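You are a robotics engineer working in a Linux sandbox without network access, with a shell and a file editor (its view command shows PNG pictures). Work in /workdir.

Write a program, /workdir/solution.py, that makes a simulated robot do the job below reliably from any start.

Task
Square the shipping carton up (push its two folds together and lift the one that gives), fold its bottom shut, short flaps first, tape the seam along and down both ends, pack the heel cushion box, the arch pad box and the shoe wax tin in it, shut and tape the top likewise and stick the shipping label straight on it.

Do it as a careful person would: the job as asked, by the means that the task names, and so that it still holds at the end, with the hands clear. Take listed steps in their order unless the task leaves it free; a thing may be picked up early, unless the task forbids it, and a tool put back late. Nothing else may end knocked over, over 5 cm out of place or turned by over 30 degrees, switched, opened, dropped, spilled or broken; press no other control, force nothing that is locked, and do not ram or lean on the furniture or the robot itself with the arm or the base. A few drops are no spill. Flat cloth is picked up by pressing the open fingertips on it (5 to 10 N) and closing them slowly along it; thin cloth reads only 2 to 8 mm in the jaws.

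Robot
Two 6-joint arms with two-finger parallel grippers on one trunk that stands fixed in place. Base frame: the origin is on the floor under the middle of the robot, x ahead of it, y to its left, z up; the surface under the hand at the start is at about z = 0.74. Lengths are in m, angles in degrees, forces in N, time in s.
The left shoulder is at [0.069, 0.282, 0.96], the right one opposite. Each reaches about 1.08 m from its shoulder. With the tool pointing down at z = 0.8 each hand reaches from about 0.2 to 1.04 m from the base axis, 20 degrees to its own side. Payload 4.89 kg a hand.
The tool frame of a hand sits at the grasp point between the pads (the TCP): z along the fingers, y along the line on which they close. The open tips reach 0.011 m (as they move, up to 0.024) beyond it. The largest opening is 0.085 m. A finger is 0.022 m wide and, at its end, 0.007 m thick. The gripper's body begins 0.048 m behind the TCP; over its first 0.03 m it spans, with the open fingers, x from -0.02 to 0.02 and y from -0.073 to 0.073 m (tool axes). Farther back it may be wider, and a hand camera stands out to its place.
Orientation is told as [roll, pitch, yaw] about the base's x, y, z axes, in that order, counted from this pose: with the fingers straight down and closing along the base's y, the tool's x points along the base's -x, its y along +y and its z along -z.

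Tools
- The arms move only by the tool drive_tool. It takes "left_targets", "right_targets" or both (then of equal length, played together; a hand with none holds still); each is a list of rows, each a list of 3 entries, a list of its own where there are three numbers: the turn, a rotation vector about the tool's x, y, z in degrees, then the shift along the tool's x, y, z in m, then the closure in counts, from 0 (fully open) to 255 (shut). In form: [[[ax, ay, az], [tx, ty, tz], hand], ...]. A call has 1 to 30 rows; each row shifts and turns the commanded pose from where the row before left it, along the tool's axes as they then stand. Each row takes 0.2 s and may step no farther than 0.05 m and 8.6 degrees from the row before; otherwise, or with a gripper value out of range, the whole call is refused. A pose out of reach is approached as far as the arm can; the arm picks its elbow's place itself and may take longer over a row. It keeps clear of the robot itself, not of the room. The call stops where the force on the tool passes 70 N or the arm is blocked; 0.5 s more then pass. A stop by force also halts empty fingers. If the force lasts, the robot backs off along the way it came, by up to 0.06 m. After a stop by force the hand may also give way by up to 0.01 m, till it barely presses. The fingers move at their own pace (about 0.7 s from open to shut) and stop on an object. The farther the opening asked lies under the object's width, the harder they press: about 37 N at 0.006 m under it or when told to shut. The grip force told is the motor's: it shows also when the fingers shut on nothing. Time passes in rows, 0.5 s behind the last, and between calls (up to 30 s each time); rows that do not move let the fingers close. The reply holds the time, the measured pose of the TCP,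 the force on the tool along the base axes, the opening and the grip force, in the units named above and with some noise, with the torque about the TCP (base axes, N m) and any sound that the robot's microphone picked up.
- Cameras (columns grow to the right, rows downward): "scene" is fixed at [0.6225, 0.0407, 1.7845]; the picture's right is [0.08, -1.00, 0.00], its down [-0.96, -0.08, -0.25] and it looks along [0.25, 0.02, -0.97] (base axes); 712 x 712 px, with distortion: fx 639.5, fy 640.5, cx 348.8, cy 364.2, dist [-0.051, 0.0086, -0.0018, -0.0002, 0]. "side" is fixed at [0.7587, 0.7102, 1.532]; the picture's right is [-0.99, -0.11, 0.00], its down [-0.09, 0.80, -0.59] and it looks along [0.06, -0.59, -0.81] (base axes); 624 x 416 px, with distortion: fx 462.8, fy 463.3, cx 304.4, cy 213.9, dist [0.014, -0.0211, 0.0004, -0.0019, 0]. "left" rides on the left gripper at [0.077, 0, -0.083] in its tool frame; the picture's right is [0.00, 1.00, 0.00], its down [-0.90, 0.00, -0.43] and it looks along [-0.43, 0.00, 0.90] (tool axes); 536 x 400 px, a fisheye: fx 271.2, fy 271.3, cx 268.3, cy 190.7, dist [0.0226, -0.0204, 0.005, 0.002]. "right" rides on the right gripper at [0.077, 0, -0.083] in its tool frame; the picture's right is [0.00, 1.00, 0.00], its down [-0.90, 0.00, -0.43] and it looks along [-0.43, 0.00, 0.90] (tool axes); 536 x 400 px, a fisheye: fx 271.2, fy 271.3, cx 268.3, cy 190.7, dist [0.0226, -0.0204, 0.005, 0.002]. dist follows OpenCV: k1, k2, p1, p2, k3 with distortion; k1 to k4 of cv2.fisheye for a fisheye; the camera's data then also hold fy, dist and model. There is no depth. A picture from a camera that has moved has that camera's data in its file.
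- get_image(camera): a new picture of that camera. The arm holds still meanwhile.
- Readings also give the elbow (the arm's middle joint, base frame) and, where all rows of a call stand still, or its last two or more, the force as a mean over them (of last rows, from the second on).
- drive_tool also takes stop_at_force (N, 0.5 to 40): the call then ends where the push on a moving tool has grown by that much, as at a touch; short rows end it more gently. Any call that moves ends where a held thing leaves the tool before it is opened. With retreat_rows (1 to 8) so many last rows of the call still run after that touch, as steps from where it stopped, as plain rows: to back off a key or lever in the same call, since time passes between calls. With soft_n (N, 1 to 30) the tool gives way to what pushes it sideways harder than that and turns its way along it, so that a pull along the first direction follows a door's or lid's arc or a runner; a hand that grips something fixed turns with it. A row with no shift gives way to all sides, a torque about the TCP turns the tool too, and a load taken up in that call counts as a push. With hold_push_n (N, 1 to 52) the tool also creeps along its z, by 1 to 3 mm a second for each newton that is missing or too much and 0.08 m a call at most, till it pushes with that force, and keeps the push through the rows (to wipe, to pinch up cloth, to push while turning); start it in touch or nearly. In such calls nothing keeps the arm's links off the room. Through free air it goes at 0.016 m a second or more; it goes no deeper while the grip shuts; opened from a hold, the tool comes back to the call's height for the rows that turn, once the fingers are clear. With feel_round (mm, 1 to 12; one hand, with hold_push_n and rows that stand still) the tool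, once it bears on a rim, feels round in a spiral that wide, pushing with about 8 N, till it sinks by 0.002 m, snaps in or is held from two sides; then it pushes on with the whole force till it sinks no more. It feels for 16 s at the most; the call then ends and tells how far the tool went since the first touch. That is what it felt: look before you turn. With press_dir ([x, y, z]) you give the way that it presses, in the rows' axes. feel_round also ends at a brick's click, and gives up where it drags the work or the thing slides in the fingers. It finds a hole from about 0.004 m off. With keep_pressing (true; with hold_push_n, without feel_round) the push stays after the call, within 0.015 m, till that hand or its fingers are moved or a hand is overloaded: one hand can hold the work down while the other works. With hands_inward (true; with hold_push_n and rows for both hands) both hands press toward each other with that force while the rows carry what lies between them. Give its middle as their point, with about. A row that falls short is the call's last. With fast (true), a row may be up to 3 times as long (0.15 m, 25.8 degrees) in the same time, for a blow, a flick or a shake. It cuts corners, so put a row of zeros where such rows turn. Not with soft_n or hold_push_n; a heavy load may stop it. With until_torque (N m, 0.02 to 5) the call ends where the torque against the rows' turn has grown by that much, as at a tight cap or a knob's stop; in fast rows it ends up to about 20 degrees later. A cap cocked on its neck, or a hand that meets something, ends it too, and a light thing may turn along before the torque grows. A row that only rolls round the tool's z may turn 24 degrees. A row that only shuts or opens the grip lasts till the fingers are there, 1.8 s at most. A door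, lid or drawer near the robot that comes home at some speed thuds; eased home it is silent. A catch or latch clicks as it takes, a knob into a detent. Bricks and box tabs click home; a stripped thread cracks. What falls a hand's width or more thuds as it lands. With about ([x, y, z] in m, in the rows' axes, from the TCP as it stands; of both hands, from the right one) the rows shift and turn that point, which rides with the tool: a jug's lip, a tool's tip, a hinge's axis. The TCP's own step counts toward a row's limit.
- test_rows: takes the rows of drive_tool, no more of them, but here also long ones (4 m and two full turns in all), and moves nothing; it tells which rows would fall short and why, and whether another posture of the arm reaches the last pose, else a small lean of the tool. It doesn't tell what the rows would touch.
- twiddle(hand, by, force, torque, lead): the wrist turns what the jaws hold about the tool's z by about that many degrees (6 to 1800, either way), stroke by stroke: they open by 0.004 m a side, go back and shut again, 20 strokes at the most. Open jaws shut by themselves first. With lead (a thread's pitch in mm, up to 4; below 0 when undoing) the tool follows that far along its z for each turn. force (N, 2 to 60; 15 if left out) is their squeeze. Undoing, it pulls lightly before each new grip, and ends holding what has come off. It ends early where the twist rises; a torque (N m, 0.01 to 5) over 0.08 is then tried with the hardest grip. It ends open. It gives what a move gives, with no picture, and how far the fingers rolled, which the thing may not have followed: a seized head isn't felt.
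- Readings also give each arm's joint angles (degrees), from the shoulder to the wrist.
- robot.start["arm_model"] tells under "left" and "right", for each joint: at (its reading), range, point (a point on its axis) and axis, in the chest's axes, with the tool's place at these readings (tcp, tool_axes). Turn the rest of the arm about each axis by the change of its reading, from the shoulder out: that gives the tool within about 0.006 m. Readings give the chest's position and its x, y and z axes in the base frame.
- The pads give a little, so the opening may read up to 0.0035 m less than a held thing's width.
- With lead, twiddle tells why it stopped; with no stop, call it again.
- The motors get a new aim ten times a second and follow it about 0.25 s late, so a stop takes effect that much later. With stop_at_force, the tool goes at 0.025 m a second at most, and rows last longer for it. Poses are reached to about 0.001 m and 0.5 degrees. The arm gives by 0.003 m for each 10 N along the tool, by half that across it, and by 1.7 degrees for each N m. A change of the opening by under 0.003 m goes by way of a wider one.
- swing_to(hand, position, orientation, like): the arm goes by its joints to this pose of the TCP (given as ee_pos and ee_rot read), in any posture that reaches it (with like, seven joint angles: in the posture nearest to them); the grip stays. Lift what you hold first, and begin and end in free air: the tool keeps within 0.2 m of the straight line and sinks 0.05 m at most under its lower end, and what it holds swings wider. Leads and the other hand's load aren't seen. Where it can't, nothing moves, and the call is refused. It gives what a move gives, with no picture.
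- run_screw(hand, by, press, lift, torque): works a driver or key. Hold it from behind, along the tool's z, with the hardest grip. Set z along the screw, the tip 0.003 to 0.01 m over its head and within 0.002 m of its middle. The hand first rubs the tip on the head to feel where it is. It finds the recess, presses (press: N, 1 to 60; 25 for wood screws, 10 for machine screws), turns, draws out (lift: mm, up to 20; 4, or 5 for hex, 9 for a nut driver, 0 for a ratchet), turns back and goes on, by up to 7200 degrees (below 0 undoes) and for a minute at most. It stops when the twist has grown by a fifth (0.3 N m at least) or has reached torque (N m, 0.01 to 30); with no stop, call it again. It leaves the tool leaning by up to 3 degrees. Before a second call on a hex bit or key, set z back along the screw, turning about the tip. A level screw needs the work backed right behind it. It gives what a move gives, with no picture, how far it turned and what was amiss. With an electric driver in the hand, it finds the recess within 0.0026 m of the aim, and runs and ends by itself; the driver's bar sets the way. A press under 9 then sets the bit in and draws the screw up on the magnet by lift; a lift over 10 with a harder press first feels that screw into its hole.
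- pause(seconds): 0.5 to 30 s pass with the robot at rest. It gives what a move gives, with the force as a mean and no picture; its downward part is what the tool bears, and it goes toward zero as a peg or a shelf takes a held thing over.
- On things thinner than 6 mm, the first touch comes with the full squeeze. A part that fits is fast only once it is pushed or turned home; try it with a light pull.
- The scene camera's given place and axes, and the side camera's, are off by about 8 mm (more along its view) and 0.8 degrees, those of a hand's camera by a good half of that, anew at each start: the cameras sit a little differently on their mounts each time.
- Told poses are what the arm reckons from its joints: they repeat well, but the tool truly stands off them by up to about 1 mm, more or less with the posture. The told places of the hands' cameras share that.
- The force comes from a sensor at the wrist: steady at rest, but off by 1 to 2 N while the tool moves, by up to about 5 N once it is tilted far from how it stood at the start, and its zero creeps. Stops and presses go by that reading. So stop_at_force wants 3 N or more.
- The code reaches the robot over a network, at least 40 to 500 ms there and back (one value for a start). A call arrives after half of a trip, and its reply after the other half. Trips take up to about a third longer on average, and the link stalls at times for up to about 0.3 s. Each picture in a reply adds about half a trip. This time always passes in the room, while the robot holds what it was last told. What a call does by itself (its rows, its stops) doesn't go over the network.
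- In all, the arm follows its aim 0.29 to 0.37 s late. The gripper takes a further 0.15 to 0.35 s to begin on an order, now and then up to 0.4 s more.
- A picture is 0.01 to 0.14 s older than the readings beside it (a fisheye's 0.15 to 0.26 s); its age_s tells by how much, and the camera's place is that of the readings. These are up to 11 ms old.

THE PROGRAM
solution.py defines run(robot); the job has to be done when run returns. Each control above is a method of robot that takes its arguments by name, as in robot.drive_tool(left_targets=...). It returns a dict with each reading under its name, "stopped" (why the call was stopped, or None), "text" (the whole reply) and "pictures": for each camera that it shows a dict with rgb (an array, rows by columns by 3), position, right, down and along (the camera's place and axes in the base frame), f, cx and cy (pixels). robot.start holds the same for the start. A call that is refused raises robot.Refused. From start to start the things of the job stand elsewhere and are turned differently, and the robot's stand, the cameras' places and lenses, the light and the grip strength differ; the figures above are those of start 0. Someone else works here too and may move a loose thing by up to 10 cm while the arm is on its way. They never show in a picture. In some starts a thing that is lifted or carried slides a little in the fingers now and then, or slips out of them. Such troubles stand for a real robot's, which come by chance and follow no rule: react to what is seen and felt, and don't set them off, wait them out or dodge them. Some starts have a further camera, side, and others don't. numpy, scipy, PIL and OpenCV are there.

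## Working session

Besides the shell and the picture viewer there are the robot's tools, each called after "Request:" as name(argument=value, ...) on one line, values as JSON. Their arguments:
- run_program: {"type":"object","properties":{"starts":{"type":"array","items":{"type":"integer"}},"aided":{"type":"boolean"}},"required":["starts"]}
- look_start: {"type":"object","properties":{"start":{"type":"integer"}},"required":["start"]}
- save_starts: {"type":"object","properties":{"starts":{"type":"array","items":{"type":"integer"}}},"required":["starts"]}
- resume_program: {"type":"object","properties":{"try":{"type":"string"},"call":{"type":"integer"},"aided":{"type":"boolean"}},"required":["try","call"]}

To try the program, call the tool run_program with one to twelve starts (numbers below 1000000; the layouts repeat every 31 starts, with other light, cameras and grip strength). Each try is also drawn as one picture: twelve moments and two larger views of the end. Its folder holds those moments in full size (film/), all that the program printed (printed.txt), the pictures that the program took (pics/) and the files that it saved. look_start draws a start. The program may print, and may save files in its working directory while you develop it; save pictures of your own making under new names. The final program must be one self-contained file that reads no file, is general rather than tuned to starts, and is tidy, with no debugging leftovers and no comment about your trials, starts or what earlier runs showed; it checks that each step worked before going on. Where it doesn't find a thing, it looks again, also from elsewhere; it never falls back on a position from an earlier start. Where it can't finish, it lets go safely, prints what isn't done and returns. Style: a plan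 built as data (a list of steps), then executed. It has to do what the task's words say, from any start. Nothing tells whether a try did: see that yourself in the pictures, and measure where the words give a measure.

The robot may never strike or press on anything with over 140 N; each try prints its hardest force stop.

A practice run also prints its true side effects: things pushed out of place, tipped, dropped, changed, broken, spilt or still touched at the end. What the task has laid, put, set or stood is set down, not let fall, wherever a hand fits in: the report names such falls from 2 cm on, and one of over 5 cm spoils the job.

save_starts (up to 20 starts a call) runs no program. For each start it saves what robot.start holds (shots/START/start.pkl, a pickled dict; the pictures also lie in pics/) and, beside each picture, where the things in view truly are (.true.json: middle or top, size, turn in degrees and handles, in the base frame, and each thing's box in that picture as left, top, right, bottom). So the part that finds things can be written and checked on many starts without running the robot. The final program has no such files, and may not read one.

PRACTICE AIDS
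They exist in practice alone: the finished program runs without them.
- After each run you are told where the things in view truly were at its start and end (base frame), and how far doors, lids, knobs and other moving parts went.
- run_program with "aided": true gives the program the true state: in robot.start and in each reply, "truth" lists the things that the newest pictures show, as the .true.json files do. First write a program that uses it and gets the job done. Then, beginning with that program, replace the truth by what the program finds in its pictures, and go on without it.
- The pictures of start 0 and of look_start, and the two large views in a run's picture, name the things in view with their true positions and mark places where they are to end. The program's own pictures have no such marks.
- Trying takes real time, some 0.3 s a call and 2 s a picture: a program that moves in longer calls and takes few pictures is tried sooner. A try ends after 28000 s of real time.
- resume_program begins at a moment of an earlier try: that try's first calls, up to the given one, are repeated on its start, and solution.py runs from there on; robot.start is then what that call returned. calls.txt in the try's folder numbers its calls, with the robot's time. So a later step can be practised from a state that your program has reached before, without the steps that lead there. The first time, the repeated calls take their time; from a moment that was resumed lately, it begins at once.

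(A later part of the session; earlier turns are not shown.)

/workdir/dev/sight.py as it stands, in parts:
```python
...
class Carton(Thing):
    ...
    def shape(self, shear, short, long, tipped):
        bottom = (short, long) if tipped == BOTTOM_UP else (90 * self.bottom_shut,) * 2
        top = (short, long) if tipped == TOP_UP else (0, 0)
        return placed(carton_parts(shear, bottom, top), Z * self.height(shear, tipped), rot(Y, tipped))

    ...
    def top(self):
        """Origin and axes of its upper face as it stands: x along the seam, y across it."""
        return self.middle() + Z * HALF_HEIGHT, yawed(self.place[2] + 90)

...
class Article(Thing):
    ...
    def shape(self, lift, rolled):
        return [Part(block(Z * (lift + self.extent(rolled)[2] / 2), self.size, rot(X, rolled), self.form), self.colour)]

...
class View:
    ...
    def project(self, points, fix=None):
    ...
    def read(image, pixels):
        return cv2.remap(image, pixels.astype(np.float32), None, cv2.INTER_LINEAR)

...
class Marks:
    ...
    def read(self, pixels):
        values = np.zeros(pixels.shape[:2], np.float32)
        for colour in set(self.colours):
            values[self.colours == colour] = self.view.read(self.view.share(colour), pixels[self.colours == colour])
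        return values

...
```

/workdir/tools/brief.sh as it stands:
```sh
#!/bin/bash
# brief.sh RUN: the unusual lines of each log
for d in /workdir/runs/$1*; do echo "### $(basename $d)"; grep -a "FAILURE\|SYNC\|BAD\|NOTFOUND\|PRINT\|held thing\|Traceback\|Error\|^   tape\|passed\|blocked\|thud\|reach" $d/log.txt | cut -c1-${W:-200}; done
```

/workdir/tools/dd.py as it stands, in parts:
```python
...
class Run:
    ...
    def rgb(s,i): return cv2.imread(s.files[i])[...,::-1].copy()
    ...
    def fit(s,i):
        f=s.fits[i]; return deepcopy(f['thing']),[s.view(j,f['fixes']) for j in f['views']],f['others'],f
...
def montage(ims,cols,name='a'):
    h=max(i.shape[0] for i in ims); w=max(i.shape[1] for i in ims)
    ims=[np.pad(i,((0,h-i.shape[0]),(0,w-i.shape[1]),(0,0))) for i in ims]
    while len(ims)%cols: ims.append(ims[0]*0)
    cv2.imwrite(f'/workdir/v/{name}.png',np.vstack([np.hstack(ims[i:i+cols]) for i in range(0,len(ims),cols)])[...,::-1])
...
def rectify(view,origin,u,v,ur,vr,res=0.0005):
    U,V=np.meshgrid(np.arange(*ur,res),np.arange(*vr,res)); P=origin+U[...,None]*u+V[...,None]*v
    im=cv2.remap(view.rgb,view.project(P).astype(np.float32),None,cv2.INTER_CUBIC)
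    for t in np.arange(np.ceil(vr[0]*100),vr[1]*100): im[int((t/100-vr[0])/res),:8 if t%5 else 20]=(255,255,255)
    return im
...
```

```bash
cd /workdir && tools/brief.sh 054 | grep -v SYNC | cut -c1-200 | head -120; grep "  cover " runs/054*/log.txt | cut -c1-120 | head -50; python3 tools/edge.py 054
```

```text
### 054_start184
 22  41.1 make_room:1352[3] |l 702 148 787 F0.7 1.0 -1.9 o52.4 |r 701 -154 787 F1.1 0.4 -1.7 o52.0 STOP in row 3 (left hand): the held thing left the tool; 
FAILURE the tape gun has slipped out of the fingers [('return_gun', 1654), ('put_back', 1616), ('set_down', 1598), ('feel_hold', 1574), ('require', 2077), ('require', 26)]
PRINT Trouble while trying to put the gun back: the tape gun has slipped out of the fingers.
   tape |39 44 -21 |26 46 -26 |13 48 -24 |2 51 -19 |-1 52 -12 |-3 52 3 |- 51 17 |- - 17 |- - 16 |- 49 - |- 47 -
214 402.0 carry:1470[8] |l 739 148 807 F1.1 2.0 -1.5 o50.4 |r 739 -127 808 F-4.8 -0.6 3.4 o50.4 STOP in row 6 (right hand): the held thing left the tool;
228 426.2 carry:1470[8] |l 626 96 809 F1.2 0.1 1.1 o50.4 |r 839 -80 808 F-3.8 -0.7 2.7 o50.4 STOP in row 7 (right hand): the held thing left the tool;
   tape |46 44 -22 |30 46 -22 |15 49 -13 |4 51 2 |-1 52 8 |-2 53 1 |- 53 -5 |- - 44 |- - 43 |- 52 - |- 51 -
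PRINT The carton is packed, taped and labelled.
### 054_start187
   tape |50 43 -17 |46 41 -22 |46 44 -21 |45 47 -15 |44 47 -4 |40 48 10 |37 47 24 |- - 21 |- - 19 |- 49 - |- 48 -
   tape |51 42 -21 |45 42 -19 |44 45 -8 |45 47 9 |43 49 13 |43 48 6 |39 48 2 |- - 49 |- - 47 |- 51 - |- 51 -
PRINT The carton is packed, taped and labelled.
### 054_start190
   tape |44 45 -20 |41 43 -24 |41 47 -23 |40 48 -18 |39 51 -7 |35 50 9 |32 49 23 |- - 22 |- - 18 |- 50 - |- 48 -
166 321.0 carry:1470[8] |l 739 110 836 F-1.6 3.0 0.9 o50.0 |r 739 -170 836 F-2.0 -3.4 0.5 o53.6 STOP in row 7 (left hand): the held thing left the tool; 
180 346.4 carry:1470[8] |l 740 106 808 F-1.0 3.7 2.0 o50.4 |r 740 -166 808 F-2.0 -4.7 1.4 o50.0 STOP in row 6 (left hand): the held thing left the tool; 
FAILURE the tape gun has slid in the fingers [('tape', 1691), ('check_hold', 1591), ('require', 2077), ('require', 26)]
PRINT Trouble while trying to tape the top: the tape gun has slid in the fingers.
317 584.6 free_hands:1871[4] |l 682 18 889 F0.4 0.0 1.5 o65.5 STOP in row 4 (left hand): the held thing left the tool; 
   tape |43 46 -21 |41 45 -19 |40 46 -6 |40 51 10 |38 50 12 |37 50 8 |33 50 4 |- - 54 |- - 50 |- 54 - |- 53 -
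PRINT The carton is packed, taped and labelled.
### 054_start193
 21  40.3 make_room:1352[3] |l 750 190 791 F-0.3 0.1 -0.1 o52.4 |r 750 -110 791 F-1.8 0.3 -1.3 o52.4 STOP in row 3 (left hand): the held thing left the tool; 
   tape |37 46 -21 |25 45 -25 |14 47 -24 |7 50 -20 |3 51 -13 |2 51 2 |5 50 18 |- - 17 |- - 17 |- 52 - |- 49 -
191 388.3 carry:1470[8] |l 741 177 808 F1.3 -5.4 -0.7 o50.5 |r 740 -96 807 F0.2 -0.6 2.1 o50.5 STOP in row 6 (left hand): the held thing left the tool; 
205 414.6 carry:1470[8] |l 628 125 809 F-1.4 -0.4 -1.5 o50.5 |r 838 -50 811 F-0.1 -1.6 1.1 o50.5 STOP in row 6 (right hand): the held thing left the tool;
   tape |40 45 -23 |26 46 -22 |14 50 -14 |8 50 3 |4 51 10 |3 54 7 |6 51 0 |- - 46 |- - 45 |- 57 - |- 56 -
PRINT The carton is packed, taped and labelled.
### 054_start196
 21  42.5 make_room:1352[3] |l 750 93 788 F0.1 -0.3 0.3 o52.5 |r 750 -208 790 F-0.1 -0.7 0.6 o51.2 STOP in row 3 (left hand): the held thing left the tool; 
   tape |46 43 -18 |42 42 -21 |38 44 -19 |34 47 -14 |31 48 -5 |- 49 10 |- 49 26 |- - 23 |- - 21 |- 46 - |- 45 -
   tape |47 42 -21 |44 43 -17 |40 46 -6 |34 48 11 |30 50 16 |-21 50 14 |- 49 9 |- - 49 |- - 47 |- 50 - |- 49 -
PRINT The carton is packed, taped and labelled.
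### 054_start199
 21  42.0 make_room:1352[3] |l 792 76 790 F-0.4 0.4 -0.1 o42.3 |r 828 -224 789 F1.2 -0.2 0.0 o51.3 STOP in row 3 (left hand): the held thing left the tool; 
 68 152.3 carry:1470[8] |l 741 70 883 F0.3 1.2 0.3 o49.9 |r 739 -209 883 F1.9 -0.5 0.6 o49.2 STOP in row 7 (right hand): the held thing left the tool;
   tape |7 47 -21 |-5 44 -24 |-11 47 -21 |-12 50 -16 |-11 53 -4 |-10 52 11 |-4 51 28 |- - 23 |- - 21 |- 47 - |- 50 -
177 399.4 carry:1470[8] |l 739 70 836 F-0.1 0.3 0.0 o49.9 |r 739 -209 837 F1.0 -0.1 1.2 o49.7 STOP in row 7 (left hand): the held thing left the tool; 
190 425.3 carry:1469[14] |l 723 67 866 F0.5 1.2 -1.0 o50.4 |r 722 -206 866 F-0.3 -1.4 2.9 o50.8 STOP in row 5 (right hand): the held thing left the tool;
192 431.1 carry:1470[8] |l 739 66 807 F-0.1 1.1 0.3 o49.9 |r 740 -207 810 F1.6 0.1 1.4 o63.9 STOP in row 6 (right hand): the held thing left the tool;
FAILURE the carton did not go along [('carry', 1472), ('require', 2077), ('require', 26)]
PRINT Trouble while trying to stand it top up: the carton did not go along.
212 470.7 carry:1470[8] |l 740 68 809 F-0.1 0.4 -0.1 o49.9 |r 739 -208 807 F1.9 -0.2 1.2 o49.9 STOP in row 7 (right hand): the held thing left the tool;
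FAILURE the shoe wax tin is not in the fingers [('pack', 1777), ('take', 1561)]
PRINT Trouble while trying to pack the shoe wax tin: the shoe wax tin is not in the fingers.
   tape |18 45 -21 |0 45 -19 |-9 52 -6 |-10 52 11 |-10 52 18 |-8 52 15 |-3 50 10 |- - 53 |- - 50 |- 50 - |- 48 -
PRINT The carton is packed, taped and labelled.
### 054_start202
 21  38.5 make_room:1352[3] |l 752 96 787 F1.6 0.0 -3.7 o51.5 |r 752 -206 787 F2.4 -0.4 -3.0 o52.3 STOP in row 3 (left hand): the held thing left the tool; 
133 249.5 tape:1690/tr[29] |r 808 -438 976 F1.4 2.2 0.5 o0.0 T-0.29 0.19 0.00 g22 STOP in row 8 (right hand): the held thing left the tool;
FAILURE a move was stopped in row 8 (right hand): the held thing left the tool [('tape', 1690), ('travel', 384), ('play', 312), ('require', 2077), ('require', 26)]
PRINT Trouble while trying to tape the bottom: a move was stopped in row 8 (right hand): the held thing left the tool.
   tape |6 40 -12 |-0 42 -20 |-3 44 -18 |-4 46 -12 |-0 47 -2 |5 46 14 |12 44 28 |- - 21 |- - 18 |- 45 - |- 45 -
229 440.9 carry:1470[8] |l 628 50 810 F-3.2 4.8 -0.3 o49.9 |r 838 -124 810 F2.5 2.5 -2.0 o49.9 STOP in row 6 (right hand): the held thing left the tool;
   tape |14 40 -17 |1 42 -16 |-1 47 -6 |-2 48 12 |1 48 25 |4 48 27 |11 46 27 |- - 44 |- - 41 |- 52 - |- 48 -
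PRINT The carton is packed, taped and labelled.
### 054_start205
 21  39.1 make_room:1352[3] |l 810 176 789 F-0.2 0.2 -1.3 o50.8 |r 810 -126 788 F-0.8 -0.7 -0.6 o50.8 STOP in row 3 (left hand): the held thing left the tool; 
FAILURE the carton did not slide along [('make_room', 1355), ('require', 2077), ('require', 26)]
PRINT Trouble while trying to make room at the folds of the carton: the carton did not slide along.
FAILURE the carton did not slide along [('make_room', 1355), ('require', 2077), ('require', 26)]
PRINT Trouble while trying to make room at the folds of the carton: the carton did not slide along.
 60 103.1 make_room:1352[3] |l 810 176 790 F-0.1 0.6 -1.0 o66.0 |r 811 -127 790 F-0.5 -1.1 0.8 o52.1 STOP in row 3 (left hand): the held thing left the tool; 
   tape |-8 46 -23 |-12 47 -27 |-11 49 -26 |-8 51 -21 |-3 52 -12 |3 54 4 |12 52 19 |- - 22 |- - 22 |- 52 - |- 48 -
215 433.2 carry:1469[26] |l 685 151 921 F-1.3 2.7 -0.1 o48.8 |r 789 -101 923 F3.4 -1.2 -3.3 o50.2 STOP in row 17 (right hand): the held thing left the tool
217 438.4 carry:1470[8] |l 740 161 838 F-2.8 1.8 1.9 o50.8 |r 739 -113 838 F1.1 -1.0 -3.7 o50.2 STOP in row 6 (left hand): the held thing left the tool; 
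231 466.0 carry:1470[8] |l 740 162 808 F-3.0 1.6 1.6 o50.5 |r 740 -113 808 F0.6 -0.8 -4.1 o50.2 STOP in row 6 (left hand): the held thing left the tool; 
245 493.6 carry:1470[8] |l 626 111 810 F-0.1 0.8 -0.4 o53.1 |r 836 -64 816 F0.8 -0.3 -2.0 o50.2 STOP in row 6 (left hand): the held thing left the tool; 
   tape |-6 45 -24 |-11 48 -22 |-10 50 -12 |-7 52 5 |-3 54 7 |3 55 2 |12 54 -3 |- - 50 |- - 53 |- 56 - |- 53 -
PRINT The carton is packed, taped and labelled.
### 054_start208
 21  40.3 make_room:1352[3] |l 752 221 793 F2.6 -0.3 -4.2 o52.4 |r 752 -81 791 F2.4 -0.2 -4.6 o52.0 STOP in row 3 (left hand): the held thing left the tool; 
   tape |42 39 -12 |35 43 -17 |25 44 -16 |17 47 -11 |10 49 -0 |5 47 16 |- 46 31 |- - 24 |- - 20 |- 45 - |- 44 -
   tape |44 39 -14 |35 43 -12 |25 44 0 |16 47 18 |9 49 29 |5 49 30 |- 44 29 |- - 49 |- - 49 |- 51 - |- 49 -
PRINT The carton is packed, taped and labelled.
### 054_start211
   tape |10 39 -12 |1 39 -15 |0 42 -12 |3 45 -4 |8 45 9 |13 46 24 |19 45 37 |- - 29 |- - 26 |- 49 - |- 47 -
   tape |16 40 -13 |4 42 -8 |3 45 6 |6 46 22 |8 47 24 |14 48 15 |22 46 9 |- - 59 |- - 52 |- 52 - |- 49 -
PRINT The carton is packed, taped and labelled.
### 054_start214
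 21  40.9 make_room:1352[3] |l 809 294 791 F-0.5 1.0 -1.4 o51.2 |r 811 -8 792 F0.7 -2.9 -0.7 o51.7 STOP in row 3 (left hand): the held thing left the tool; 
   tape |33 41 -11 |21 43 -16 |6 43 -13 |-3 48 -6 |-6 46 8 |-9 49 22 |4 46 36 |- - 28 |- - 26 |- 55 - |- 53 -
177 373.1 carry:1470[8] |l 740 276 839 F-1.3 5.0 2.5 o50.0 |r 741 3 838 F2.8 -2.6 -0.4 o49.6 STOP in row 6 (right hand): the held thing left the tool;
191 400.1 carry:1470[8] |l 740 277 807 F-0.9 2.8 2.0 o50.0 |r 744 8 816 F2.2 -0.1 -1.0 o49.1 STOP in row 6 (left hand): the held thing left the tool; 
205 425.8 carry:1470[8] |l 627 226 810 F1.1 0.0 1.9 o50.0 |r 833 48 817 F1.3 0.1 -0.4 o50.4 STOP in row 6 (left hand): the held thing left the tool; 
   tape |30 40 -10 |21 42 -15 |7 44 -13 |-1 49 -1 |-7 48 12 |-8 48 25 |-2 47 38 |- - 26 |- - 23 |- 50 - |- 50 -
PRINT The carton is packed, taped and labelled.
### 054_start217
 21  43.6 make_room:1352[3] |l 734 173 790 F2.5 1.3 -3.8 o52.4 |r 771 -128 790 F1.7 -0.3 -4.0 o52.0 STOP in row 3 (left hand): the held thing left the tool; 
   tape |15 43 -14 |1 44 -22 |-6 46 -22 |-8 49 -17 |-7 49 -7 |-5 49 8 |1 47 24 |- - 19 |- - 18 |- 49 - |- 47 -
   tape |21 42 -20 |4 43 -18 |-4 48 -9 |-6 49 10 |-7 49 22 |-5 50 19 |1 48 19 |- - 49 |- - 47 |- 51 - |- 52 -
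PRINT The carton is packed, taped and labelled.
runs/054_start184/log.txt:   cover printed blue free 1.00 blue 0.125 yellow 0.000 red 0.000 view 92
runs/054_start184/log.txt:   cover printed yellow free 1.00 blue 0.134 yellow 0.098 red 0.000 view 99
runs/054_start184/log.txt:   cover printed red free 1.00 blue 0.140 yellow 0.097 red 0.014 view 106
runs/054_start187/log.txt:   cover printed blue free 1.00 blue 0.158 yellow 0.000 red 0.000 view 77
runs/054_start187/log.txt:   cover printed yellow free 1.00 blue 0.178 yellow 0.166 red 0.000 view 84
runs/054_start187/log.txt:   cover printed red free 1.00 blue 0.177 yellow 0.157 red 0.024 view 91
runs/054_start190/log.txt:   cover printed blue free 1.00 blue 0.140 yellow 0.000 red 0.000 view 77
runs/054_start190/log.txt:   cover printed yellow free 1.00 blue 0.167 yellow 0.077 red 0.000 view 84
runs/054_start190/log.txt:   cover printed red free 1.00 blue 0.153 yellow 0.073 red 0.021 view 91
runs/054_start193/log.txt:   cover printed blue free 1.00 blue 0.138 yellow 0.000 red 0.000 view 83
runs/054_start193/log.txt:   cover printed yellow free 1.00 blue 0.140 yellow 0.133 red 0.000 view 90
runs/054_start193/log.txt:   cover printed red free 1.00 blue 0.142 yellow 0.130 red 0.017 view 97
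runs/054_start196/log.txt:   cover printed blue free 1.00 blue 0.144 yellow 0.000 red 0.000 view 83
runs/054_start196/log.txt:   cover printed yellow free 1.00 blue 0.168 yellow 0.063 red 0.000 view 90
runs/054_start196/log.txt:   cover printed red free 1.00 blue 0.160 yellow 0.057 red 0.022 view 97
runs/054_start199/log.txt:   cover printed blue free 1.00 blue 0.154 yellow 0.000 red 0.000 view 92
runs/054_start199/log.txt:   cover printed yellow free 1.00 blue 0.187 yellow 0.107 red 0.000 view 99
runs/054_start199/log.txt:   cover printed red free 1.00 blue 0.181 yellow 0.092 red 0.026 view 114
runs/054_start202/log.txt:   cover printed blue free 1.00 blue 0.167 yellow 0.000 red 0.000 view 94
runs/054_start202/log.txt:   cover printed yellow free 1.00 blue 0.174 yellow 0.104 red 0.000 view 101
runs/054_start202/log.txt:   cover printed red free 1.00 blue 0.187 yellow 0.110 red 0.033 view 108
runs/054_start205/log.txt:   cover printed blue free 1.00 blue 0.136 yellow 0.000 red 0.000 view 101
runs/054_start205/log.txt:   cover printed yellow free 1.00 blue 0.150 yellow 0.124 red 0.000 view 108
runs/054_start205/log.txt:   cover printed red free 1.00 blue 0.148 yellow 0.112 red 0.019 view 115
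runs/054_start208/log.txt:   cover printed blue free 1.00 blue 0.166 yellow 0.000 red 0.000 view 83
runs/054_start208/log.txt:   cover printed yellow free 1.00 blue 0.181 yellow 0.153 red 0.000 view 90
runs/054_start208/log.txt:   cover printed red free 1.00 blue 0.194 yellow 0.158 red 0.034 view 97
runs/054_start211/log.txt:   cover printed blue free 1.00 blue 0.165 yellow 0.000 red 0.000 view 77
runs/054_start211/log.txt:   cover printed yellow free 1.00 blue 0.166 yellow 0.120 red 0.000 view 84
runs/054_start211/log.txt:   cover printed red free 1.00 blue 0.185 yellow 0.135 red 0.026 view 91
runs/054_start214/log.txt:   cover printed blue free 1.00 blue 0.164 yellow 0.001 red 0.000 view 83
runs/054_start214/log.txt:   cover printed yellow free 1.00 blue 0.181 yellow 0.148 red 0.000 view 90
runs/054_start214/log.txt:   cover printed red free 1.00 blue 0.190 yellow 0.151 red 0.032 view 97
runs/054_start217/log.txt:   cover printed blue free 1.00 blue 0.156 yellow 0.000 red 0.000 view 83
runs/054_start217/log.txt:   cover printed yellow free 1.00 blue 0.175 yellow 0.161 red 0.000 view 90
runs/054_start217/log.txt:   cover printed red free 1.00 blue 0.187 yellow 0.166 red 0.035 view 97
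054_start184 90. [0.8 0.9 0.3 -0.4    ] W -182 125 F-5,0 | top -93 192 F-2,9 | h2 284 50 F-1,3 | edge 299 28 F6,8 | end 299 -3 F6,1
054_start184 270 [1.2 0.4 1.7 -2.6    ] W -183 126 F-5,-0 | top -92 191 F-2,9 | h2 284 50 F-2,2 | edge 299 24 F6,0 | end 299 -3 F6,1
054_start187 90. [1.9 -0.8 1.8 -0.1   ] W -181 127 F-5,0 | top -91 193 F-2,12 | h2 286 51 F0,3 | edge 301 25 F5,1 | end 302 -3 F5,-0
054_start187 270 [1.2 -0.9 1.5 0.2    ] W -182 125 F-4,2 | top -94 192 F-1,14 | h2 282 51 F1,4 | edge 301 25 F8,2 | end 301 -3 F5,0
054_start190 90. [2.3 -0.4 3.2 -3.5   ] W -176 127 F-4,0 | top -93 194 F-2,11 | h2 284 51 F-0,5 | edge 300 28 F4,7 | end 301 -2 F4,2
054_start190 270 [2.7 0.3 2.4 -5.2    ] W -177 128 F-4,0 | top -93 193 F-1,11 | h2 285 50 F0,5 | edge 300 27 F4,7 | end 302 -3 F7,2
054_start193 90. [0.5 0.6 0.5 -0.7    ] W -180 124 F-5,0 | top -91 191 F-1,9 | h2 284 49 F0,4 | edge 299 25 F4,1 | end 299 -3 F5,0
054_start193 270 [0.0 0.3 0.5 -1.3    ] W -182 125 F-5,-0 | top -93 189 F-0,10 | h2 282 50 F-2,3 | edge 300 28 F9,6 | end 299 -3 F6,2
054_start196 90. [1.4 -0.5 1.6 -0.7   ] W -182 126 F-3,0 | top -91 192 F-2,10 | h2 285 50 F1,3 | edge 300 25 F4,1 | end 299 -3 F6,1
054_start196 270 [2.8 0.4 1.3 -5.3    ] W -182 126 F-5,1 | top -91 192 F-1,8 | h2 287 48 F-2,4 | edge 303 24 F4,2 | end 302 -4 F5,2
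054_start199 90. [5.9 -1.1 1.8 -3.6   ] W -182 131 F-4,-0 | top -92 196 F-1,8 | h2 288 50 F-1,3 | edge 303 25 F5,0 | end 303 -3 F5,1
054_start199 270 [2.0 -0.8 1.6 -1.3   ] W -176 125 F-5,1 | top -94 191 F-2,11 | h2 285 49 F-1,3 | edge 300 24 F7,1 | end 300 -3 F5,1
054_start202 90. [0.5 -1.0 0.1 0.1    ] W -182 125 F-5,-0 | top -93 191 F-2,14 | h2 282 52 F0,2 | edge 300 26 F7,1 | end 300 -2 F6,0
054_start202 270 [1.3 -1.0 0.1 0.1    ] W -182 126 F-6,1 | top -94 191 F-1,10 | h2 284 50 F0,2 | edge 299 29 F7,9 | end 301 -1 F5,1
054_start205 90. [0.9 -1.1 1.9 -1.0   ] W -180 126 F-6,1 | top -91 192 F-2,11 | h2 286 51 F0,3 | edge 301 26 F4,1 | end 301 -2 F5,1
054_start205 270 [1.8 -1.1 1.9 -0.8   ] W -180 126 F-6,0 | top -93 192 F-1,10 | h2 284 51 F0,3 | edge 301 26 F8,1 | end 300 -1 F6,0
054_start208 90. [1.6 0.3 2.2 -3.5    ] W -178 128 F-5,1 | top -91 193 F-1,9 | h2 285 51 F-1,2 | edge 300 27 F5,-0 | end 300 -1 F5,-1
054_start208 270 [1.0 0.3 1.8 -2.1    ] W -176 126 F-4,0 | top -91 191 F-1,10 | h2 285 49 F-0,1 | edge 301 25 F5,-1 | end 301 -3 F5,-1
054_start211 90. [0.3 0.3 1.1 -1.3    ] W -182 125 F-5,1 | top -93 192 F-2,12 | h2 284 50 F-2,3 | edge 300 24 F5,1 | end 300 -3 F4,0
054_start211 270 [0.6 -0.0 1.3 -1.0   ] W -183 125 F-5,1 | top -95 190 F-1,11 | h2 282 50 F-1,3 | edge 299 25 F8,1 | end 299 -4 F7,0
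054_start214 90. [2.0 0.5 1.6 -2.6    ] W -181 127 F-5,0 | top -93 193 F-1,11 | h2 284 50 F0,4 | edge 300 24 F7,1 | end 300 -4 F6,1
054_start214 270 [1.7 0.5 0.7 -1.5    ] W -182 126 F-4,1 | top -94 191 F-1,10 | h2 283 49 F2,4 | edge 298 24 F8,1 | end 298 -4 F5,1
054_start217 90. [-0.0 0.2 1.9 -0.6   ] W -182 126 F-5,0 | top -92 191 F-1,10 | h2 283 50 F1,3 | edge 298 25 F6,1 | end 298 -3 F6,1
054_start217 270 [0.4 1.0 1.1 -0.8    ] W -183 125 F-5,1 | top -94 190 F-1,9 | h2 283 50 F0,2 | edge 298 29 F8,8 | end 300 -2 F6,0
```

```bash
cd /workdir && cat /tmp/a6.py; python3 /tmp/a6.py $(cd runs; ls -d 054*)
```

```text
exec(open('/workdir/tools/dd.py').read())
import re
ims=[]
for name in sys.argv[1:]:
  R=Run(name)
  for i in re.findall(r'cover.*view (\d+)',open(R.dir+'/log.txt').read()):
    v=R.view(int(i),R.fits[-1]['fixes'])
    ims+= [v.rgb,(np.dstack([v.share('printed red'),v.share('printed yellow'),v.share('printed blue')])*255*v.free[...,None]).astype(np.uint8)]
montage(ims,6 if len(ims)>6 else 2)
```

```bash
cd /workdir && ls runs/054_start184 runs/054_start184/film | head -50; ls /tmp/a*.py; cat tools/dd.py | head -80
```

```text
runs/054_start184:
calls.txt
dump.pkl
film
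film.png
log.txt
pics
printed.txt
solution.py

runs/054_start184/film:
00_0s.png
01_54s.png
02_121s.png
03_167s.png
04_224s.png
05_368s.png
06_419s.png
07_493s.png
08_573s.png
09_622s.png
10_726s.png
11_764s.png
/tmp/a.py
/tmp/a1.py
/tmp/a2.py
/tmp/a3.py
/tmp/a4.py
/tmp/a5.py
/tmp/a6.py
/tmp/a7.py
/tmp/a8.py
# helpers to replay the vision of a logged run: R=Run('029_start2'); R.view(i); R.fit(i)
import pickle,io,sys,glob,os,time
from copy import deepcopy
exec(compile(''.join(open('/workdir/dev/%s.py'%n).read() for n in('core','sight','scene','job')),'solution.py','exec'))
np.set_printoptions(precision=1,suppress=True,linewidth=200)
def thaw(b):
    class U(pickle.Unpickler):
        def persistent_load(s,i): return None if i in('robot','reading','none') else globals()[i[4:]]
    return U(io.BytesIO(b)).load()
class Run:
    def __init__(s,name):
        s.name=name; s.dir='/workdir/runs/'+name; s.d=thaw(open(s.dir+'/dump.pkl','rb').read()); s.cache={}
        s.files=sorted((f for f in glob.glob(s.dir+'/pics/*.png') if '/000_' not in f),key=lambda f:int(os.path.basename(f).split('_')[0]))
        s.files=s.files[-len(s.d['views']):]; s.fits=s.d['fits']
    def index(s,call): return [i for i,v in enumerate(s.d['views']) if v['call']>=call][0]
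    def rgb(s,i): return cv2.imread(s.files[i])[...,::-1].copy()
    def view(s,i,fixes):
        v=s.d['views'][i]; assert v['name'] in s.files[i],(v['name'],s.files[i])
        rgb=s.rgb(i); w=View(v['name'],dict(v['picture'],rgb=rgb),v['arms'].astype(float),fixes,dict(v['mats'])); w.rgb=rgb; return w
    def fit(s,i):
        f=s.fits[i]; return deepcopy(f['thing']),[s.view(j,f['fixes']) for j in f['views']],f['others'],f
def draw(view,parts,others=(),reach=0.004,scale=2):
    im=cv2.resize(view.rgb,None,fx=scale,fy=scale,interpolation=cv2.INTER_CUBIC).astype(np.float32)
    im*=0.6+0.4*cv2.resize(view.free,im.shape[1::-1])[...,None]; im=im.clip(0,255).astype(np.uint8)
    for m in measured_marks([view],parts,others,reach) if parts else ():
        for p,e,f,s in zip(view.project(m.points),m.edge,m.found,m.seen):
            P=lambda q:(int((q[0]+.5)*scale*16-8),int((q[1]+.5)*scale*16-8))
            if abs(p).max()>3000: continue
            cv2.circle(im,P(p),20,(255,255,255) if f else (255,0,0) if s else (0,0,255),-1,cv2.LINE_AA,4)
            if f: cv2.circle(im,P(e),14,(255,0,255),-1,cv2.LINE_AA,4)
    return im
def montage(ims,cols,name='a'):
    h=max(i.shape[0] for i in ims); w=max(i.shape[1] for i in ims)
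    ims=[np.pad(i,((0,h-i.shape[0]),(0,w-i.shape[1]),(0,0))) for i in ims]
    while len(ims)%cols: ims.append(ims[0]*0)
    cv2.imwrite(f'/workdir/v/{name}.png',np.vstack([np.hstack(ims[i:i+cols]) for i in range(0,len(ims),cols)])[...,::-1])
def around(view,im,P,half,scale=2):
    u=(view.project(P)*scale).astype(int); im=np.pad(im,((half*3,half*3),(half*3,half*3),(0,0))); u=np.clip(u,-half,np.array(im.shape[1::-1])-5*half)+half*3
    return im[u[1]-half:u[1]+half,u[0]-half:u[0]+half]
def rectify(view,origin,u,v,ur,vr,res=0.0005):
    U,V=np.meshgrid(np.arange(*ur,res),np.arange(*vr,res)); P=origin+U[...,None]*u+V[...,None]*v
    im=cv2.remap(view.rgb,view.project(P).astype(np.float32),None,cv2.INTER_CUBIC)
    for t in np.arange(np.ceil(vr[0]*100),vr[1]*100): im[int((t/100-vr[0])/res),:8 if t%5 else 20]=(255,255,255)
    return im
def walls(R,i,which=(1,2)):
    th,views,others,f=R.fit(i); th.place=f['true'] if f['true'] is not None else f['result']; o,Q=th.top(); ims=[]
    for v,end in zip([views[k] for k in which],(1,-1)): ims.append(rectify(v,o+Q[:,0]*end*HALF_LENGTH,Q[:,1],-Z,(-0.07,0.07),(-0.02,0.125)))
    return ims+[rectify(views[which[0]],o,Q[:,1],Q[:,0],(-0.14,0.14),(-0.145,0.145),0.001)]
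```

View /workdir/runs/054_start184/film.png

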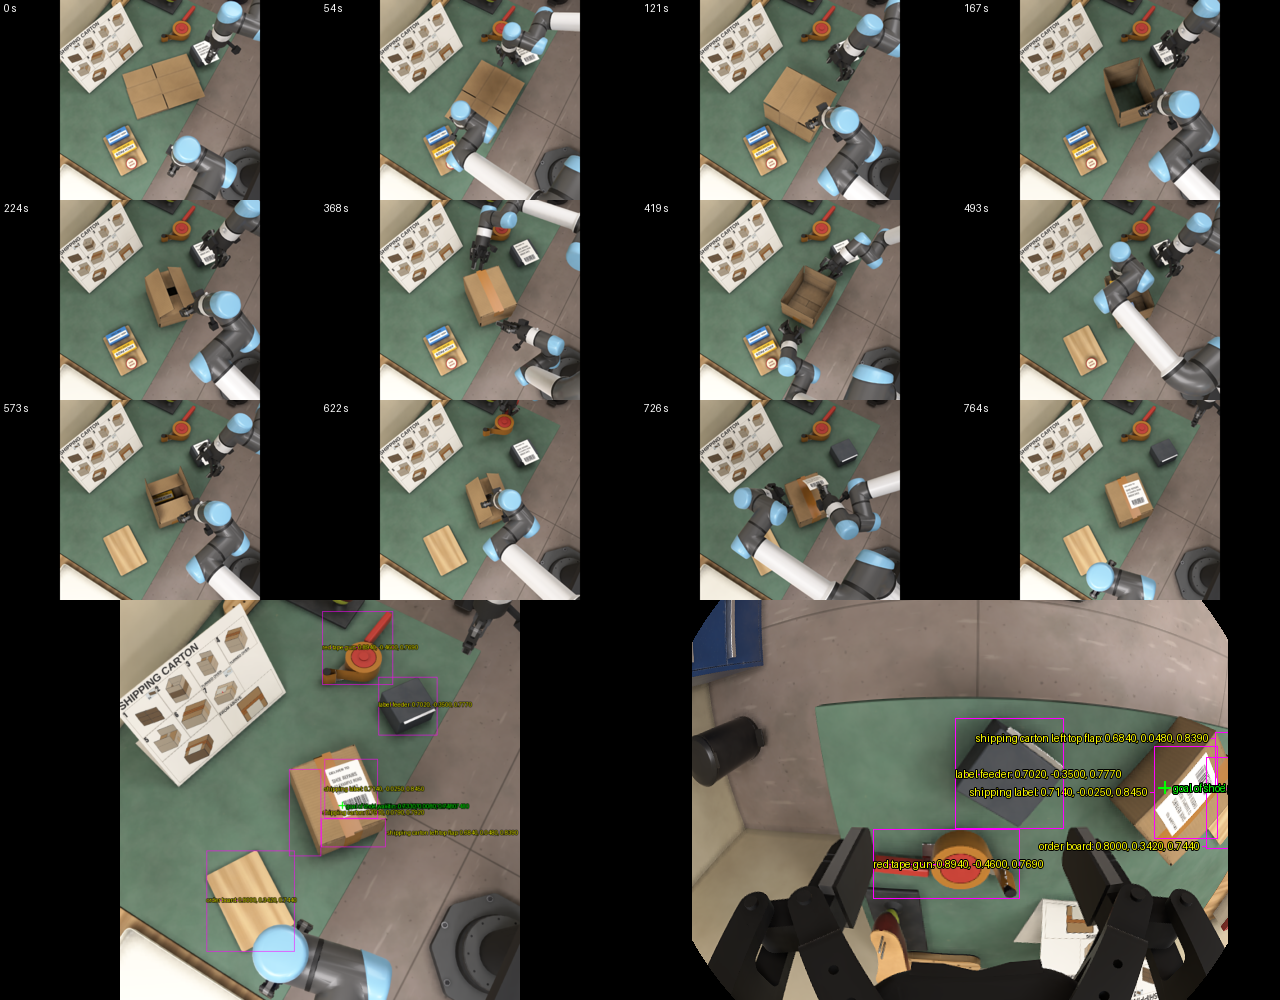

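```bash
cd /workdir && cat > tools/ends.py <<'EOF'
exec(open('/workdir/tools/dd.py').read())
ims=[]
for name in sys.argv[1:]:
    R=Run(name)
    idx=[i for i,f in enumerate(R.fits) if isinstance(f['thing'],Carton)]
    th,views,others,f=R.fit(idx[-1]); th.place=f['true'] if f['true'] is not None else f['result']; o,Q=th.top()
    best=min([v for v in views if v.name!='scene'] or views,key=lambda v:np.linalg.norm(v.project(o)-np.array(v.rgb.shape[1::-1])/2))
    im=rectify(best,o,Q[:,1],Q[:,0],(-0.11,0.11),(-0.15,0.15),0.001).copy()
    cv2.putText(im,name[9:],(5,15),0,0.5,(255,255,0),1); ims.append(im)
montage(ims,6)
EOF
python3 tools/ends.py $(cd runs; ls -d 054*)
```

```text
(no output)
```

View /workdir/v/a.png

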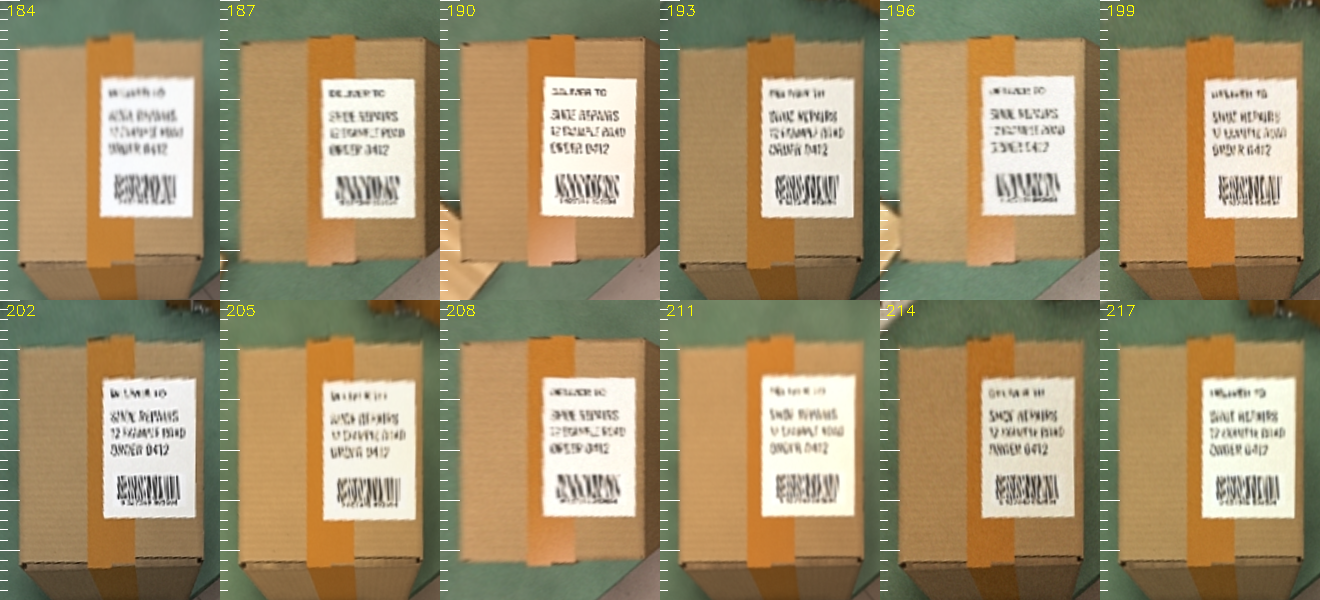

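```bash
cd /workdir && sed -n 1,110p runs/054_start205/log.txt | cut -c1-190
```

```text
== step 0 find the things on the bench after call 0 rss 98
  1   2.1 survey:1153/tr[6] |l 642 322 1134 F0.3 0.5 -0.1 o85.1 |r 642 -263 1134 F0.9 -0.2 0.2 o85.1
  6   7.6 survey:1159/tr[10] |l 815 162 1048 F-0.3 0.6 0.6 o85.1 |r 716 -27 1048 F0.9 -0.1 -0.6 o85.1
 10  11.9 survey:1159/tr[8] |l 715 71 1049 F0.3 0.4 -0.3 o85.1 |r 814 -118 1048 F1.1 1.1 0.2 o85.1
   loc#0 tape gun 937.8 -204.7 87.7 | sh 0.93 fm 58 n 364 fits 3 cpu 3.5
   loc#1 label fee 690.0 -277.6 27.4 74.5 | sh 0.97 fm 89 n 252 fits 3 cpu 1.2
   loc#2 heel cush 725.5 428.4 -2.0 9.0 0.0 | sh 0.72 fm 68 n 237 fits 3 cpu 1.6
   loc#3 arch pad  721.8 346.6 -2.2 9.0 0.0 | sh 0.78 fm 59 n 258 fits 3 cpu 1.5
   loc#4 shoe wax  719.3 267.5 0.0 9.0 0.0 | sh 0.87 fm 105 n 358 fits 3 cpu 0.5
   loc#5 order boa 722.8 348.6 -2.4 | sh 0.92 fm 86 n 426 fits 3 cpu 0.6
== step 1 make room at the folds of the carton after call 13 rss 205
 14  29.3 make_room:1348/tr/ap[20] |l 813 165 860 F-0.6 -0.2 -0.6 o52.5 |r 893 -124 860 F0.2 0.0 0.5 o52.1
   loc#6 carton 852.9 21.2 15.5 1.9 0.0 0.0 0.0 | sh 0.94 fm 90 n 311 fits 1 cpu 0.2
 19  33.3 make_room:1350[2] |l 812 165 786 F0.2 0.2 0.2 o52.5 |r 893 -124 785 F-0.1 0.3 0.3 o52.5
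 20  37.8 make_room:1351[18] |l 813 175 771 F4.3 3.9 11.3 o52.8 |r 814 -125 772 F6.6 0.9 13.8 o53.5
 21  39.1 make_room:1352[3] |l 810 176 789 F-0.2 0.2 -1.3 o50.8 |r 810 -126 788 F-0.8 -0.7 -0.6 o50.8 STOP in row 3 (left hand): the held thing left the tool; 
 22  40.9 make_room:1352[2] |l 809 174 861 F0.2 -0.4 -0.2 o52.5 |r 809 -124 862 F0.3 0.4 -0.8 o52.1
 23  46.3 make_room:1354/tr/fi[20] |l 671 103 1016 F0.1 0.2 0.2 o85.1 |r 718 -104 1016 F0.4 -1.1 -0.6 o85.1
   SYNC left -1.4 -1.7 1.0 0.1 -0.0 0.2
   loc#7 carton 823.4 24.2 2.2 1.9 0.0 0.0 0.0 | sh 0.99 fm 250 n 622 fits 1 cpu 0.2
FAILURE the carton did not slide along [('make_room', 1355), ('require', 2077), ('require', 26)]
PRINT Trouble while trying to make room at the folds of the carton: the carton did not slide along.
 29  53.0 recover:1885/tr/fi[6] |l 769 175 1016 F-0.7 0.3 0.4 o85.1 |r 808 -133 1016 F0.2 0.2 -1.4 o85.1
   SYNC right -1.1 0.9 1.3 -0.1 -0.0 0.1
   loc#8 carton 823.3 24.5 2.2 1.9 0.0 0.0 0.0 | sh 0.99 fm 186 n 562 fits 1 cpu 0.2
== step 1 make room at the folds of the carton after call 33 rss 245
 34  62.2 make_room:1348/tr/ap[24] |l 818 176 861 F0.0 -0.1 -0.3 o52.5 |r 830 -125 860 F-0.3 0.3 -0.1 o52.1
   loc#9 carton 823.1 24.3 2.1 1.9 0.0 0.0 0.0 | sh 0.94 fm 89 n 306 fits 1 cpu 0.2
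 39  66.3 make_room:1350[2] |l 818 175 786 F0.1 0.2 -0.1 o52.5 |r 830 -126 786 F0.3 -0.3 0.7 o52.1
 40  69.7 make_room:1351[10] |l 812 176 771 F3.4 -0.3 10.1 o53.1 |r 812 -126 773 F1.4 -2.2 12.9 o56.1
 41  71.7 make_room:1352[3] |l 810 175 861 F0.4 0.3 -0.3 o51.5 |r 810 -126 860 F0.8 0.9 -0.3 o52.1
 42  77.9 make_room:1354/tr/fi[24] |l 756 174 1015 F-0.6 0.5 0.6 o85.1 |r 796 -134 1016 F1.8 0.1 -1.1 o85.1
   loc#10 carton 819.1 24.4 0.1 1.9 0.0 0.0 0.0 | sh 0.98 fm 188 n 566 fits 1 cpu 0.2
FAILURE the carton did not slide along [('make_room', 1355), ('require', 2077), ('require', 26)]
PRINT Trouble while trying to make room at the folds of the carton: the carton did not slide along.
 48  85.7 recover:1885/tr/fi[11] |l 661 10 1015 F0.4 0.1 -0.3 o85.1 |r 805 -134 1016 F0.6 0.0 -1.6 o85.1
   loc#11 carton 819.3 24.3 0.2 1.9 0.0 0.0 0.0 | sh 0.98 fm 204 n 589 fits 1 cpu 0.2
== step 1 make room at the folds of the carton after call 52 rss 245
 53  95.0 make_room:1348/tr/ap[24] |l 819 175 861 F0.4 0.2 -0.4 o52.5 |r 820 -126 861 F-0.4 -0.1 0.7 o52.1
   loc#12 carton 818.9 24.2 -0.0 1.9 0.0 0.0 0.0 | sh 0.94 fm 88 n 305 fits 1 cpu 0.2
 58  99.0 make_room:1350[2] |l 820 175 786 F0.2 0.6 -0.4 o52.5 |r 820 -126 785 F0.7 0.5 -0.7 o52.1
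 59 101.8 make_room:1351[10] |l 814 175 771 F5.6 0.3 10.0 o53.5 |r 814 -126 772 F2.8 0.2 13.8 o54.1
 60 103.1 make_room:1352[3] |l 810 176 790 F-0.1 0.6 -1.0 o66.0 |r 811 -127 790 F-0.5 -1.1 0.8 o52.1 STOP in row 3 (left hand): the held thing left the tool; 
 61 104.4 make_room:1352[2] |l 810 174 861 F0.2 0.1 0.3 o52.5 |r 810 -125 860 F0.4 -0.1 -0.4 o52.1
 62 110.8 make_room:1354/tr/fi[24] |l 651 10 1015 F0.4 0.7 -0.6 o85.1 |r 795 -134 1015 F1.0 -0.3 -1.5 o84.8
   loc#13 carton 815.4 24.1 1.3 1.9 0.0 0.0 0.0 | sh 0.98 fm 203 n 585 fits 1 cpu 0.2
== step 2 push the folds together and lift one after call 66 rss 245
 67 120.0 open_up:1380/tr/ap[24] |l 835 241 873 F0.2 -0.3 -0.5 o52.5 |r 820 -189 875 F0.4 0.5 0.3 o52.1
   loc#14 carton 815.2 24.0 1.2 1.9 0.0 0.0 0.0 | sh 0.94 fm 94 n 288 fits 1 cpu 0.2
 72 127.6 open_up:1384[3] |l 835 240 762 F0.1 0.1 0.1 o52.5 |r 820 -189 766 F0.4 0.6 0.0 o52.1
 73 129.8 open_up:1388[7] |l 835 236 763 F-0.2 9.3 -0.3 o52.5 |r 820 -183 794 F0.7 -9.2 0.2 o52.1
 74 131.8 gives:1374[6] |l 836 235 763 F-1.8 30.5 1.7 o52.8 |r 821 -183 790 F-0.1 -31.3 3.5 o52.1
 75 134.2 gives:1375[8] |l 836 231 762 F-0.3 17.1 -0.5 o52.5 |r 820 -158 865 F0.4 -13.6 6.9 o52.1
 76 136.6 open_up:1392[8] |l 836 221 761 F0.7 7.8 -1.1 o52.5 |r 817 -94 925 F0.6 -5.7 4.8 o52.5
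 77 140.3 open_up:1393[0] |l 836 221 761 F0.4 7.7 -1.3 o52.1 |r 817 -94 925 F-0.2 -5.8 5.1 o52.5
 78 142.9 open_up:1394[8] |l 836 225 792 F-0.2 -0.3 -0.8 o52.5 |r 820 -193 855 F0.4 0.8 0.2 o52.1
 79 148.1 open_up:1397/tr/fi[19] |l 676 92 1038 F-0.4 0.4 0.0 o85.1 |r 723 -117 1038 F0.7 0.0 -0.7 o84.8
   loc#15 carton 815.3 12.9 1.2 17.5 0.0 0.0 0.0 | sh 0.96 fm 165 n 527 fits 8 cpu 1.5
== step 3 set the carton square after call 83 rss 245
 84 157.5 set_square:1415/tr/ap[19] |l 610 68 806 F0.4 0.8 -0.8 o0.0 |r 819 -204 872 F-0.2 -0.1 0.1 o0.0
   loc#16 carton 815.3 13.3 0.9 17.5 0.0 0.0 0.0 | sh 0.69 fm 95 n 477 fits 4 cpu 1.0
 89 164.5 set_square:1417[3] |l 670 70 771 F-0.1 0.5 -0.8 o0.0 |r 819 -204 802 F0.2 0.8 0.7 o0.0
 90 165.9 set_square:1418[3] |l 670 70 766 F-0.1 1.7 10.0 o0.0
 91 171.4 set_square:1419[19] |r 807 81 890 F-0.5 0.4 -0.1 o0.0
 92 180.1 set_square:1420[0] |l 670 70 766 F-0.1 1.5 9.9 o0.0 |r 808 81 890 F-0.8 0.1 -0.1 o0.0
 93 182.7 set_square:1421[9] |r 811 -121 910 F0.1 1.0 -0.5 o0.0
 94 184.2 set_square:1422[3] |l 610 70 806 F0.4 0.6 -0.8 o0.0 |r 812 -131 940 F0.5 0.3 0.6 o0.0
 95 189.4 set_square:1424/tr/fi[19] |l 675 162 1101 F-0.1 0.1 -0.5 o85.1 |r 722 -46 1102 F0.5 -1.2 -0.7 o85.1
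   SYNC left -1.1 -1.0 0.7 -0.0 -0.2 0.2
   loc#17 carton 813.9 89.6 1.3 83.5 0.0 0.0 0.0 | sh 0.89 fm 169 n 549 fits 8 cpu 1.4
== step 4 stand it bottom up after call 99 rss 245
100 198.2 carry:1464/tr/ap[16] |l 805 256 837 F-1.2 1.5 1.3 o50.5 |r 814 -76 840 F0.8 -0.1 -1.9 o50.5
   loc#18 carton 813.5 89.2 1.2 83.5 0.0 0.0 0.0 | sh 0.79 fm 102 n 310 fits 1 cpu 0.2
105 203.3 carry:1466[5] |l 805 226 838 F-1.3 13.6 0.4 o50.8 |r 813 -46 840 F1.7 -12.8 -2.5 o52.1
106 206.9 carry:1469[14] |l 740 161 899 F-2.9 15.0 1.2 o50.8 |r 742 -111 899 F0.4 -13.9 -4.4 o51.5
107 209.9 carry:1470[8] |l 739 186 884 F-2.5 0.7 1.7 o49.5 |r 741 -135 884 F0.8 0.0 -3.6 o50.2
108 215.7 carry:1471/tr/fi[18] |l 598 105 1149 F-0.2 0.2 -0.2 o85.1 |r 643 -105 1149 F0.5 0.0 -1.1 o85.1
   loc#19 carton 736.6 25.3 -0.7 91.3 0.1 0.8 90.0 | sh 0.83 fm 235 n 674 fits 4 cpu 0.8
== step 5 turn its bottom seam to the gun after call 112 rss 245
113 226.3 carry:1464/tr/ap[21] |l 735 192 886 F-1.7 1.2 1.4 o50.5 |r 732 -139 887 F0.7 -0.7 -1.7 o50.2
   loc#20 carton 735.6 25.0 -0.2 91.2 0.2 0.8 90.0 | sh 0.86 fm 156 n 401 fits 1 cpu 0.2
118 230.5 carry:1466[5] |l 733 161 886 F-0.9 16.0 0.8 o51.2 |r 732 -111 887 F1.2 -15.7 -1.4 o50.8
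119 234.1 carry:1469[14] |l 629 109 900 F-10.0 9.6 -1.3 o51.5 |r 836 -65 902 F11.0 -9.4 -3.3 o50.8
120 237.1 carry:1470[8] |l 609 126 885 F0.4 0.4 -0.3 o50.2 |r 855 -79 886 F0.8 0.0 -2.8 o50.2
121 241.8 carry:1471/tr/fi[17] |l 596 104 1149 F0.2 0.5 -0.1 o85.1 |r 642 -105 1149 F0.8 0.2 -0.6 o84.8
   SYNC right -1.8 0.4 -0.5 0.1 -0.0 -0.2
   loc#21 carton 735.6 24.4 50.2 89.1 0.8 0.7 90.0 | sh 0.87 fm 230 n 670 fits 4 cpu 0.7
== step 6 fold the short bottom flaps after call 125 rss 288
126 251.4 fold_short_flaps:1498/tr/ap[12] |l 611 124 1008 F-0.1 0.2 -0.1 o0.0 |r 850 -75 1012 F0.8 0.3 -0.9 o0.0
   loc#22 carton 735.3 24.8 50.4 89.0 0.7 0.5 90.0 | sh 0.82 fm 175 n 505 fits 1 cpu 0.2
131 256.1 fold_short_flaps:1499[8] |l 686 60 955 F-1.1 2.1 3.6 o0.0 |r 773 -10 956 F2.1 -1.1 4.3 o0.0
132 258.1 fold_short_flaps:1500[2] |l 684 62 927 F0.4 0.6 2.7 o0.0 |r 776 -12 930 F0.9 -1.0 4.3 o0.0
133 262.8 fold_short_flaps:1501[0] |l 684 62 927 F1.1 0.4 2.3 o0.0 |r 776 -12 929 F0.3 -0.2 3.8 o0.0
134 264.8 fold_short_flaps:1502[6] |l 636 102 1020 F0.1 0.5 -0.5 o0.0 |r 824 -54 1025 F0.6 -0.1 -0.5 o0.0
135 268.3 fold_short_flaps:1504/tr/fi[12] |l 597 104 1149 F0.0 0.2 0.0 o84.8 |r 644 -105 1151 F0.7 -0.1 -0.2 o85.1
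   loc#23 carton 732.1 26.9 50.4 88.8 71.9 0.6 90.0 | sh 0.88 fm 279 n 733 fits 4 cpu 0.6
== step 7 fold the long bottom flaps after call 139 rss 330
140 275.5 fold_long_flaps:1526/tr/ap[15] |l 743 40 1055 F0.4 -0.1 -0.7 o84.8 |r 645 -78 1036 F0.6 0.4 -0.6 o50.2
   loc#24 carton 731.9 27.2 50.4 88.8 71.9 0.6 90.0 | sh 0.92 fm 196 n 474 fits 1 cpu 0.1
145 279.8 fold_long_flaps:1527[6] |l 757 58 944 F-0.4 -0.2 1.7 o85.1
146 281.9 fold_long_flaps:1528[2] |l 757 58 918 F0.7 -0.2 4.5 o85.1
147 284.7 fold_long_flaps:1529[10] |r 706 -4 960 F2.3 2.7 4.8 o50.5
148 286.3 fold_long_flaps:1530[4] |l 743 41 1070 F0.2 -0.1 -1.7 o84.8
149 289.9 fold_long_flaps:1531/tr[13] |l 814 126 1031 F-0.6 0.6 -0.2 o50.2
150 292.4 fold_long_flaps:1532[9] |l 756 56 959 F-2.8 -2.5 5.8 o50.5
151 297.1 fold_long_flaps:1533[0] |l 756 57 959 F-2.7 -1.9 5.1 o50.5 |r 706 -4 958 F1.9 2.3 3.3 o50.5
152 298.8 fold_long_flaps:1534[4] |l 788 95 1032 F-0.8 0.2 -0.2 o50.2 |r 676 -41 1034 F0.7 0.8 -1.0 o50.2
153 302.8 fold_long_flaps:1536/tr/fi[14] |l 594 107 1149 F0.2 0.5 -0.3 o84.8 |r 641 -103 1149 F0.3 0.9 -1.0 o85.1
   loc#25 carton 733.2 27.8 50.0 88.6 91.1 51.3 90.0 | sh 0.90 fm 215 n 693 fits 4 cpu 0.6
== step 8 tape the bottom after call 157 rss 330
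```

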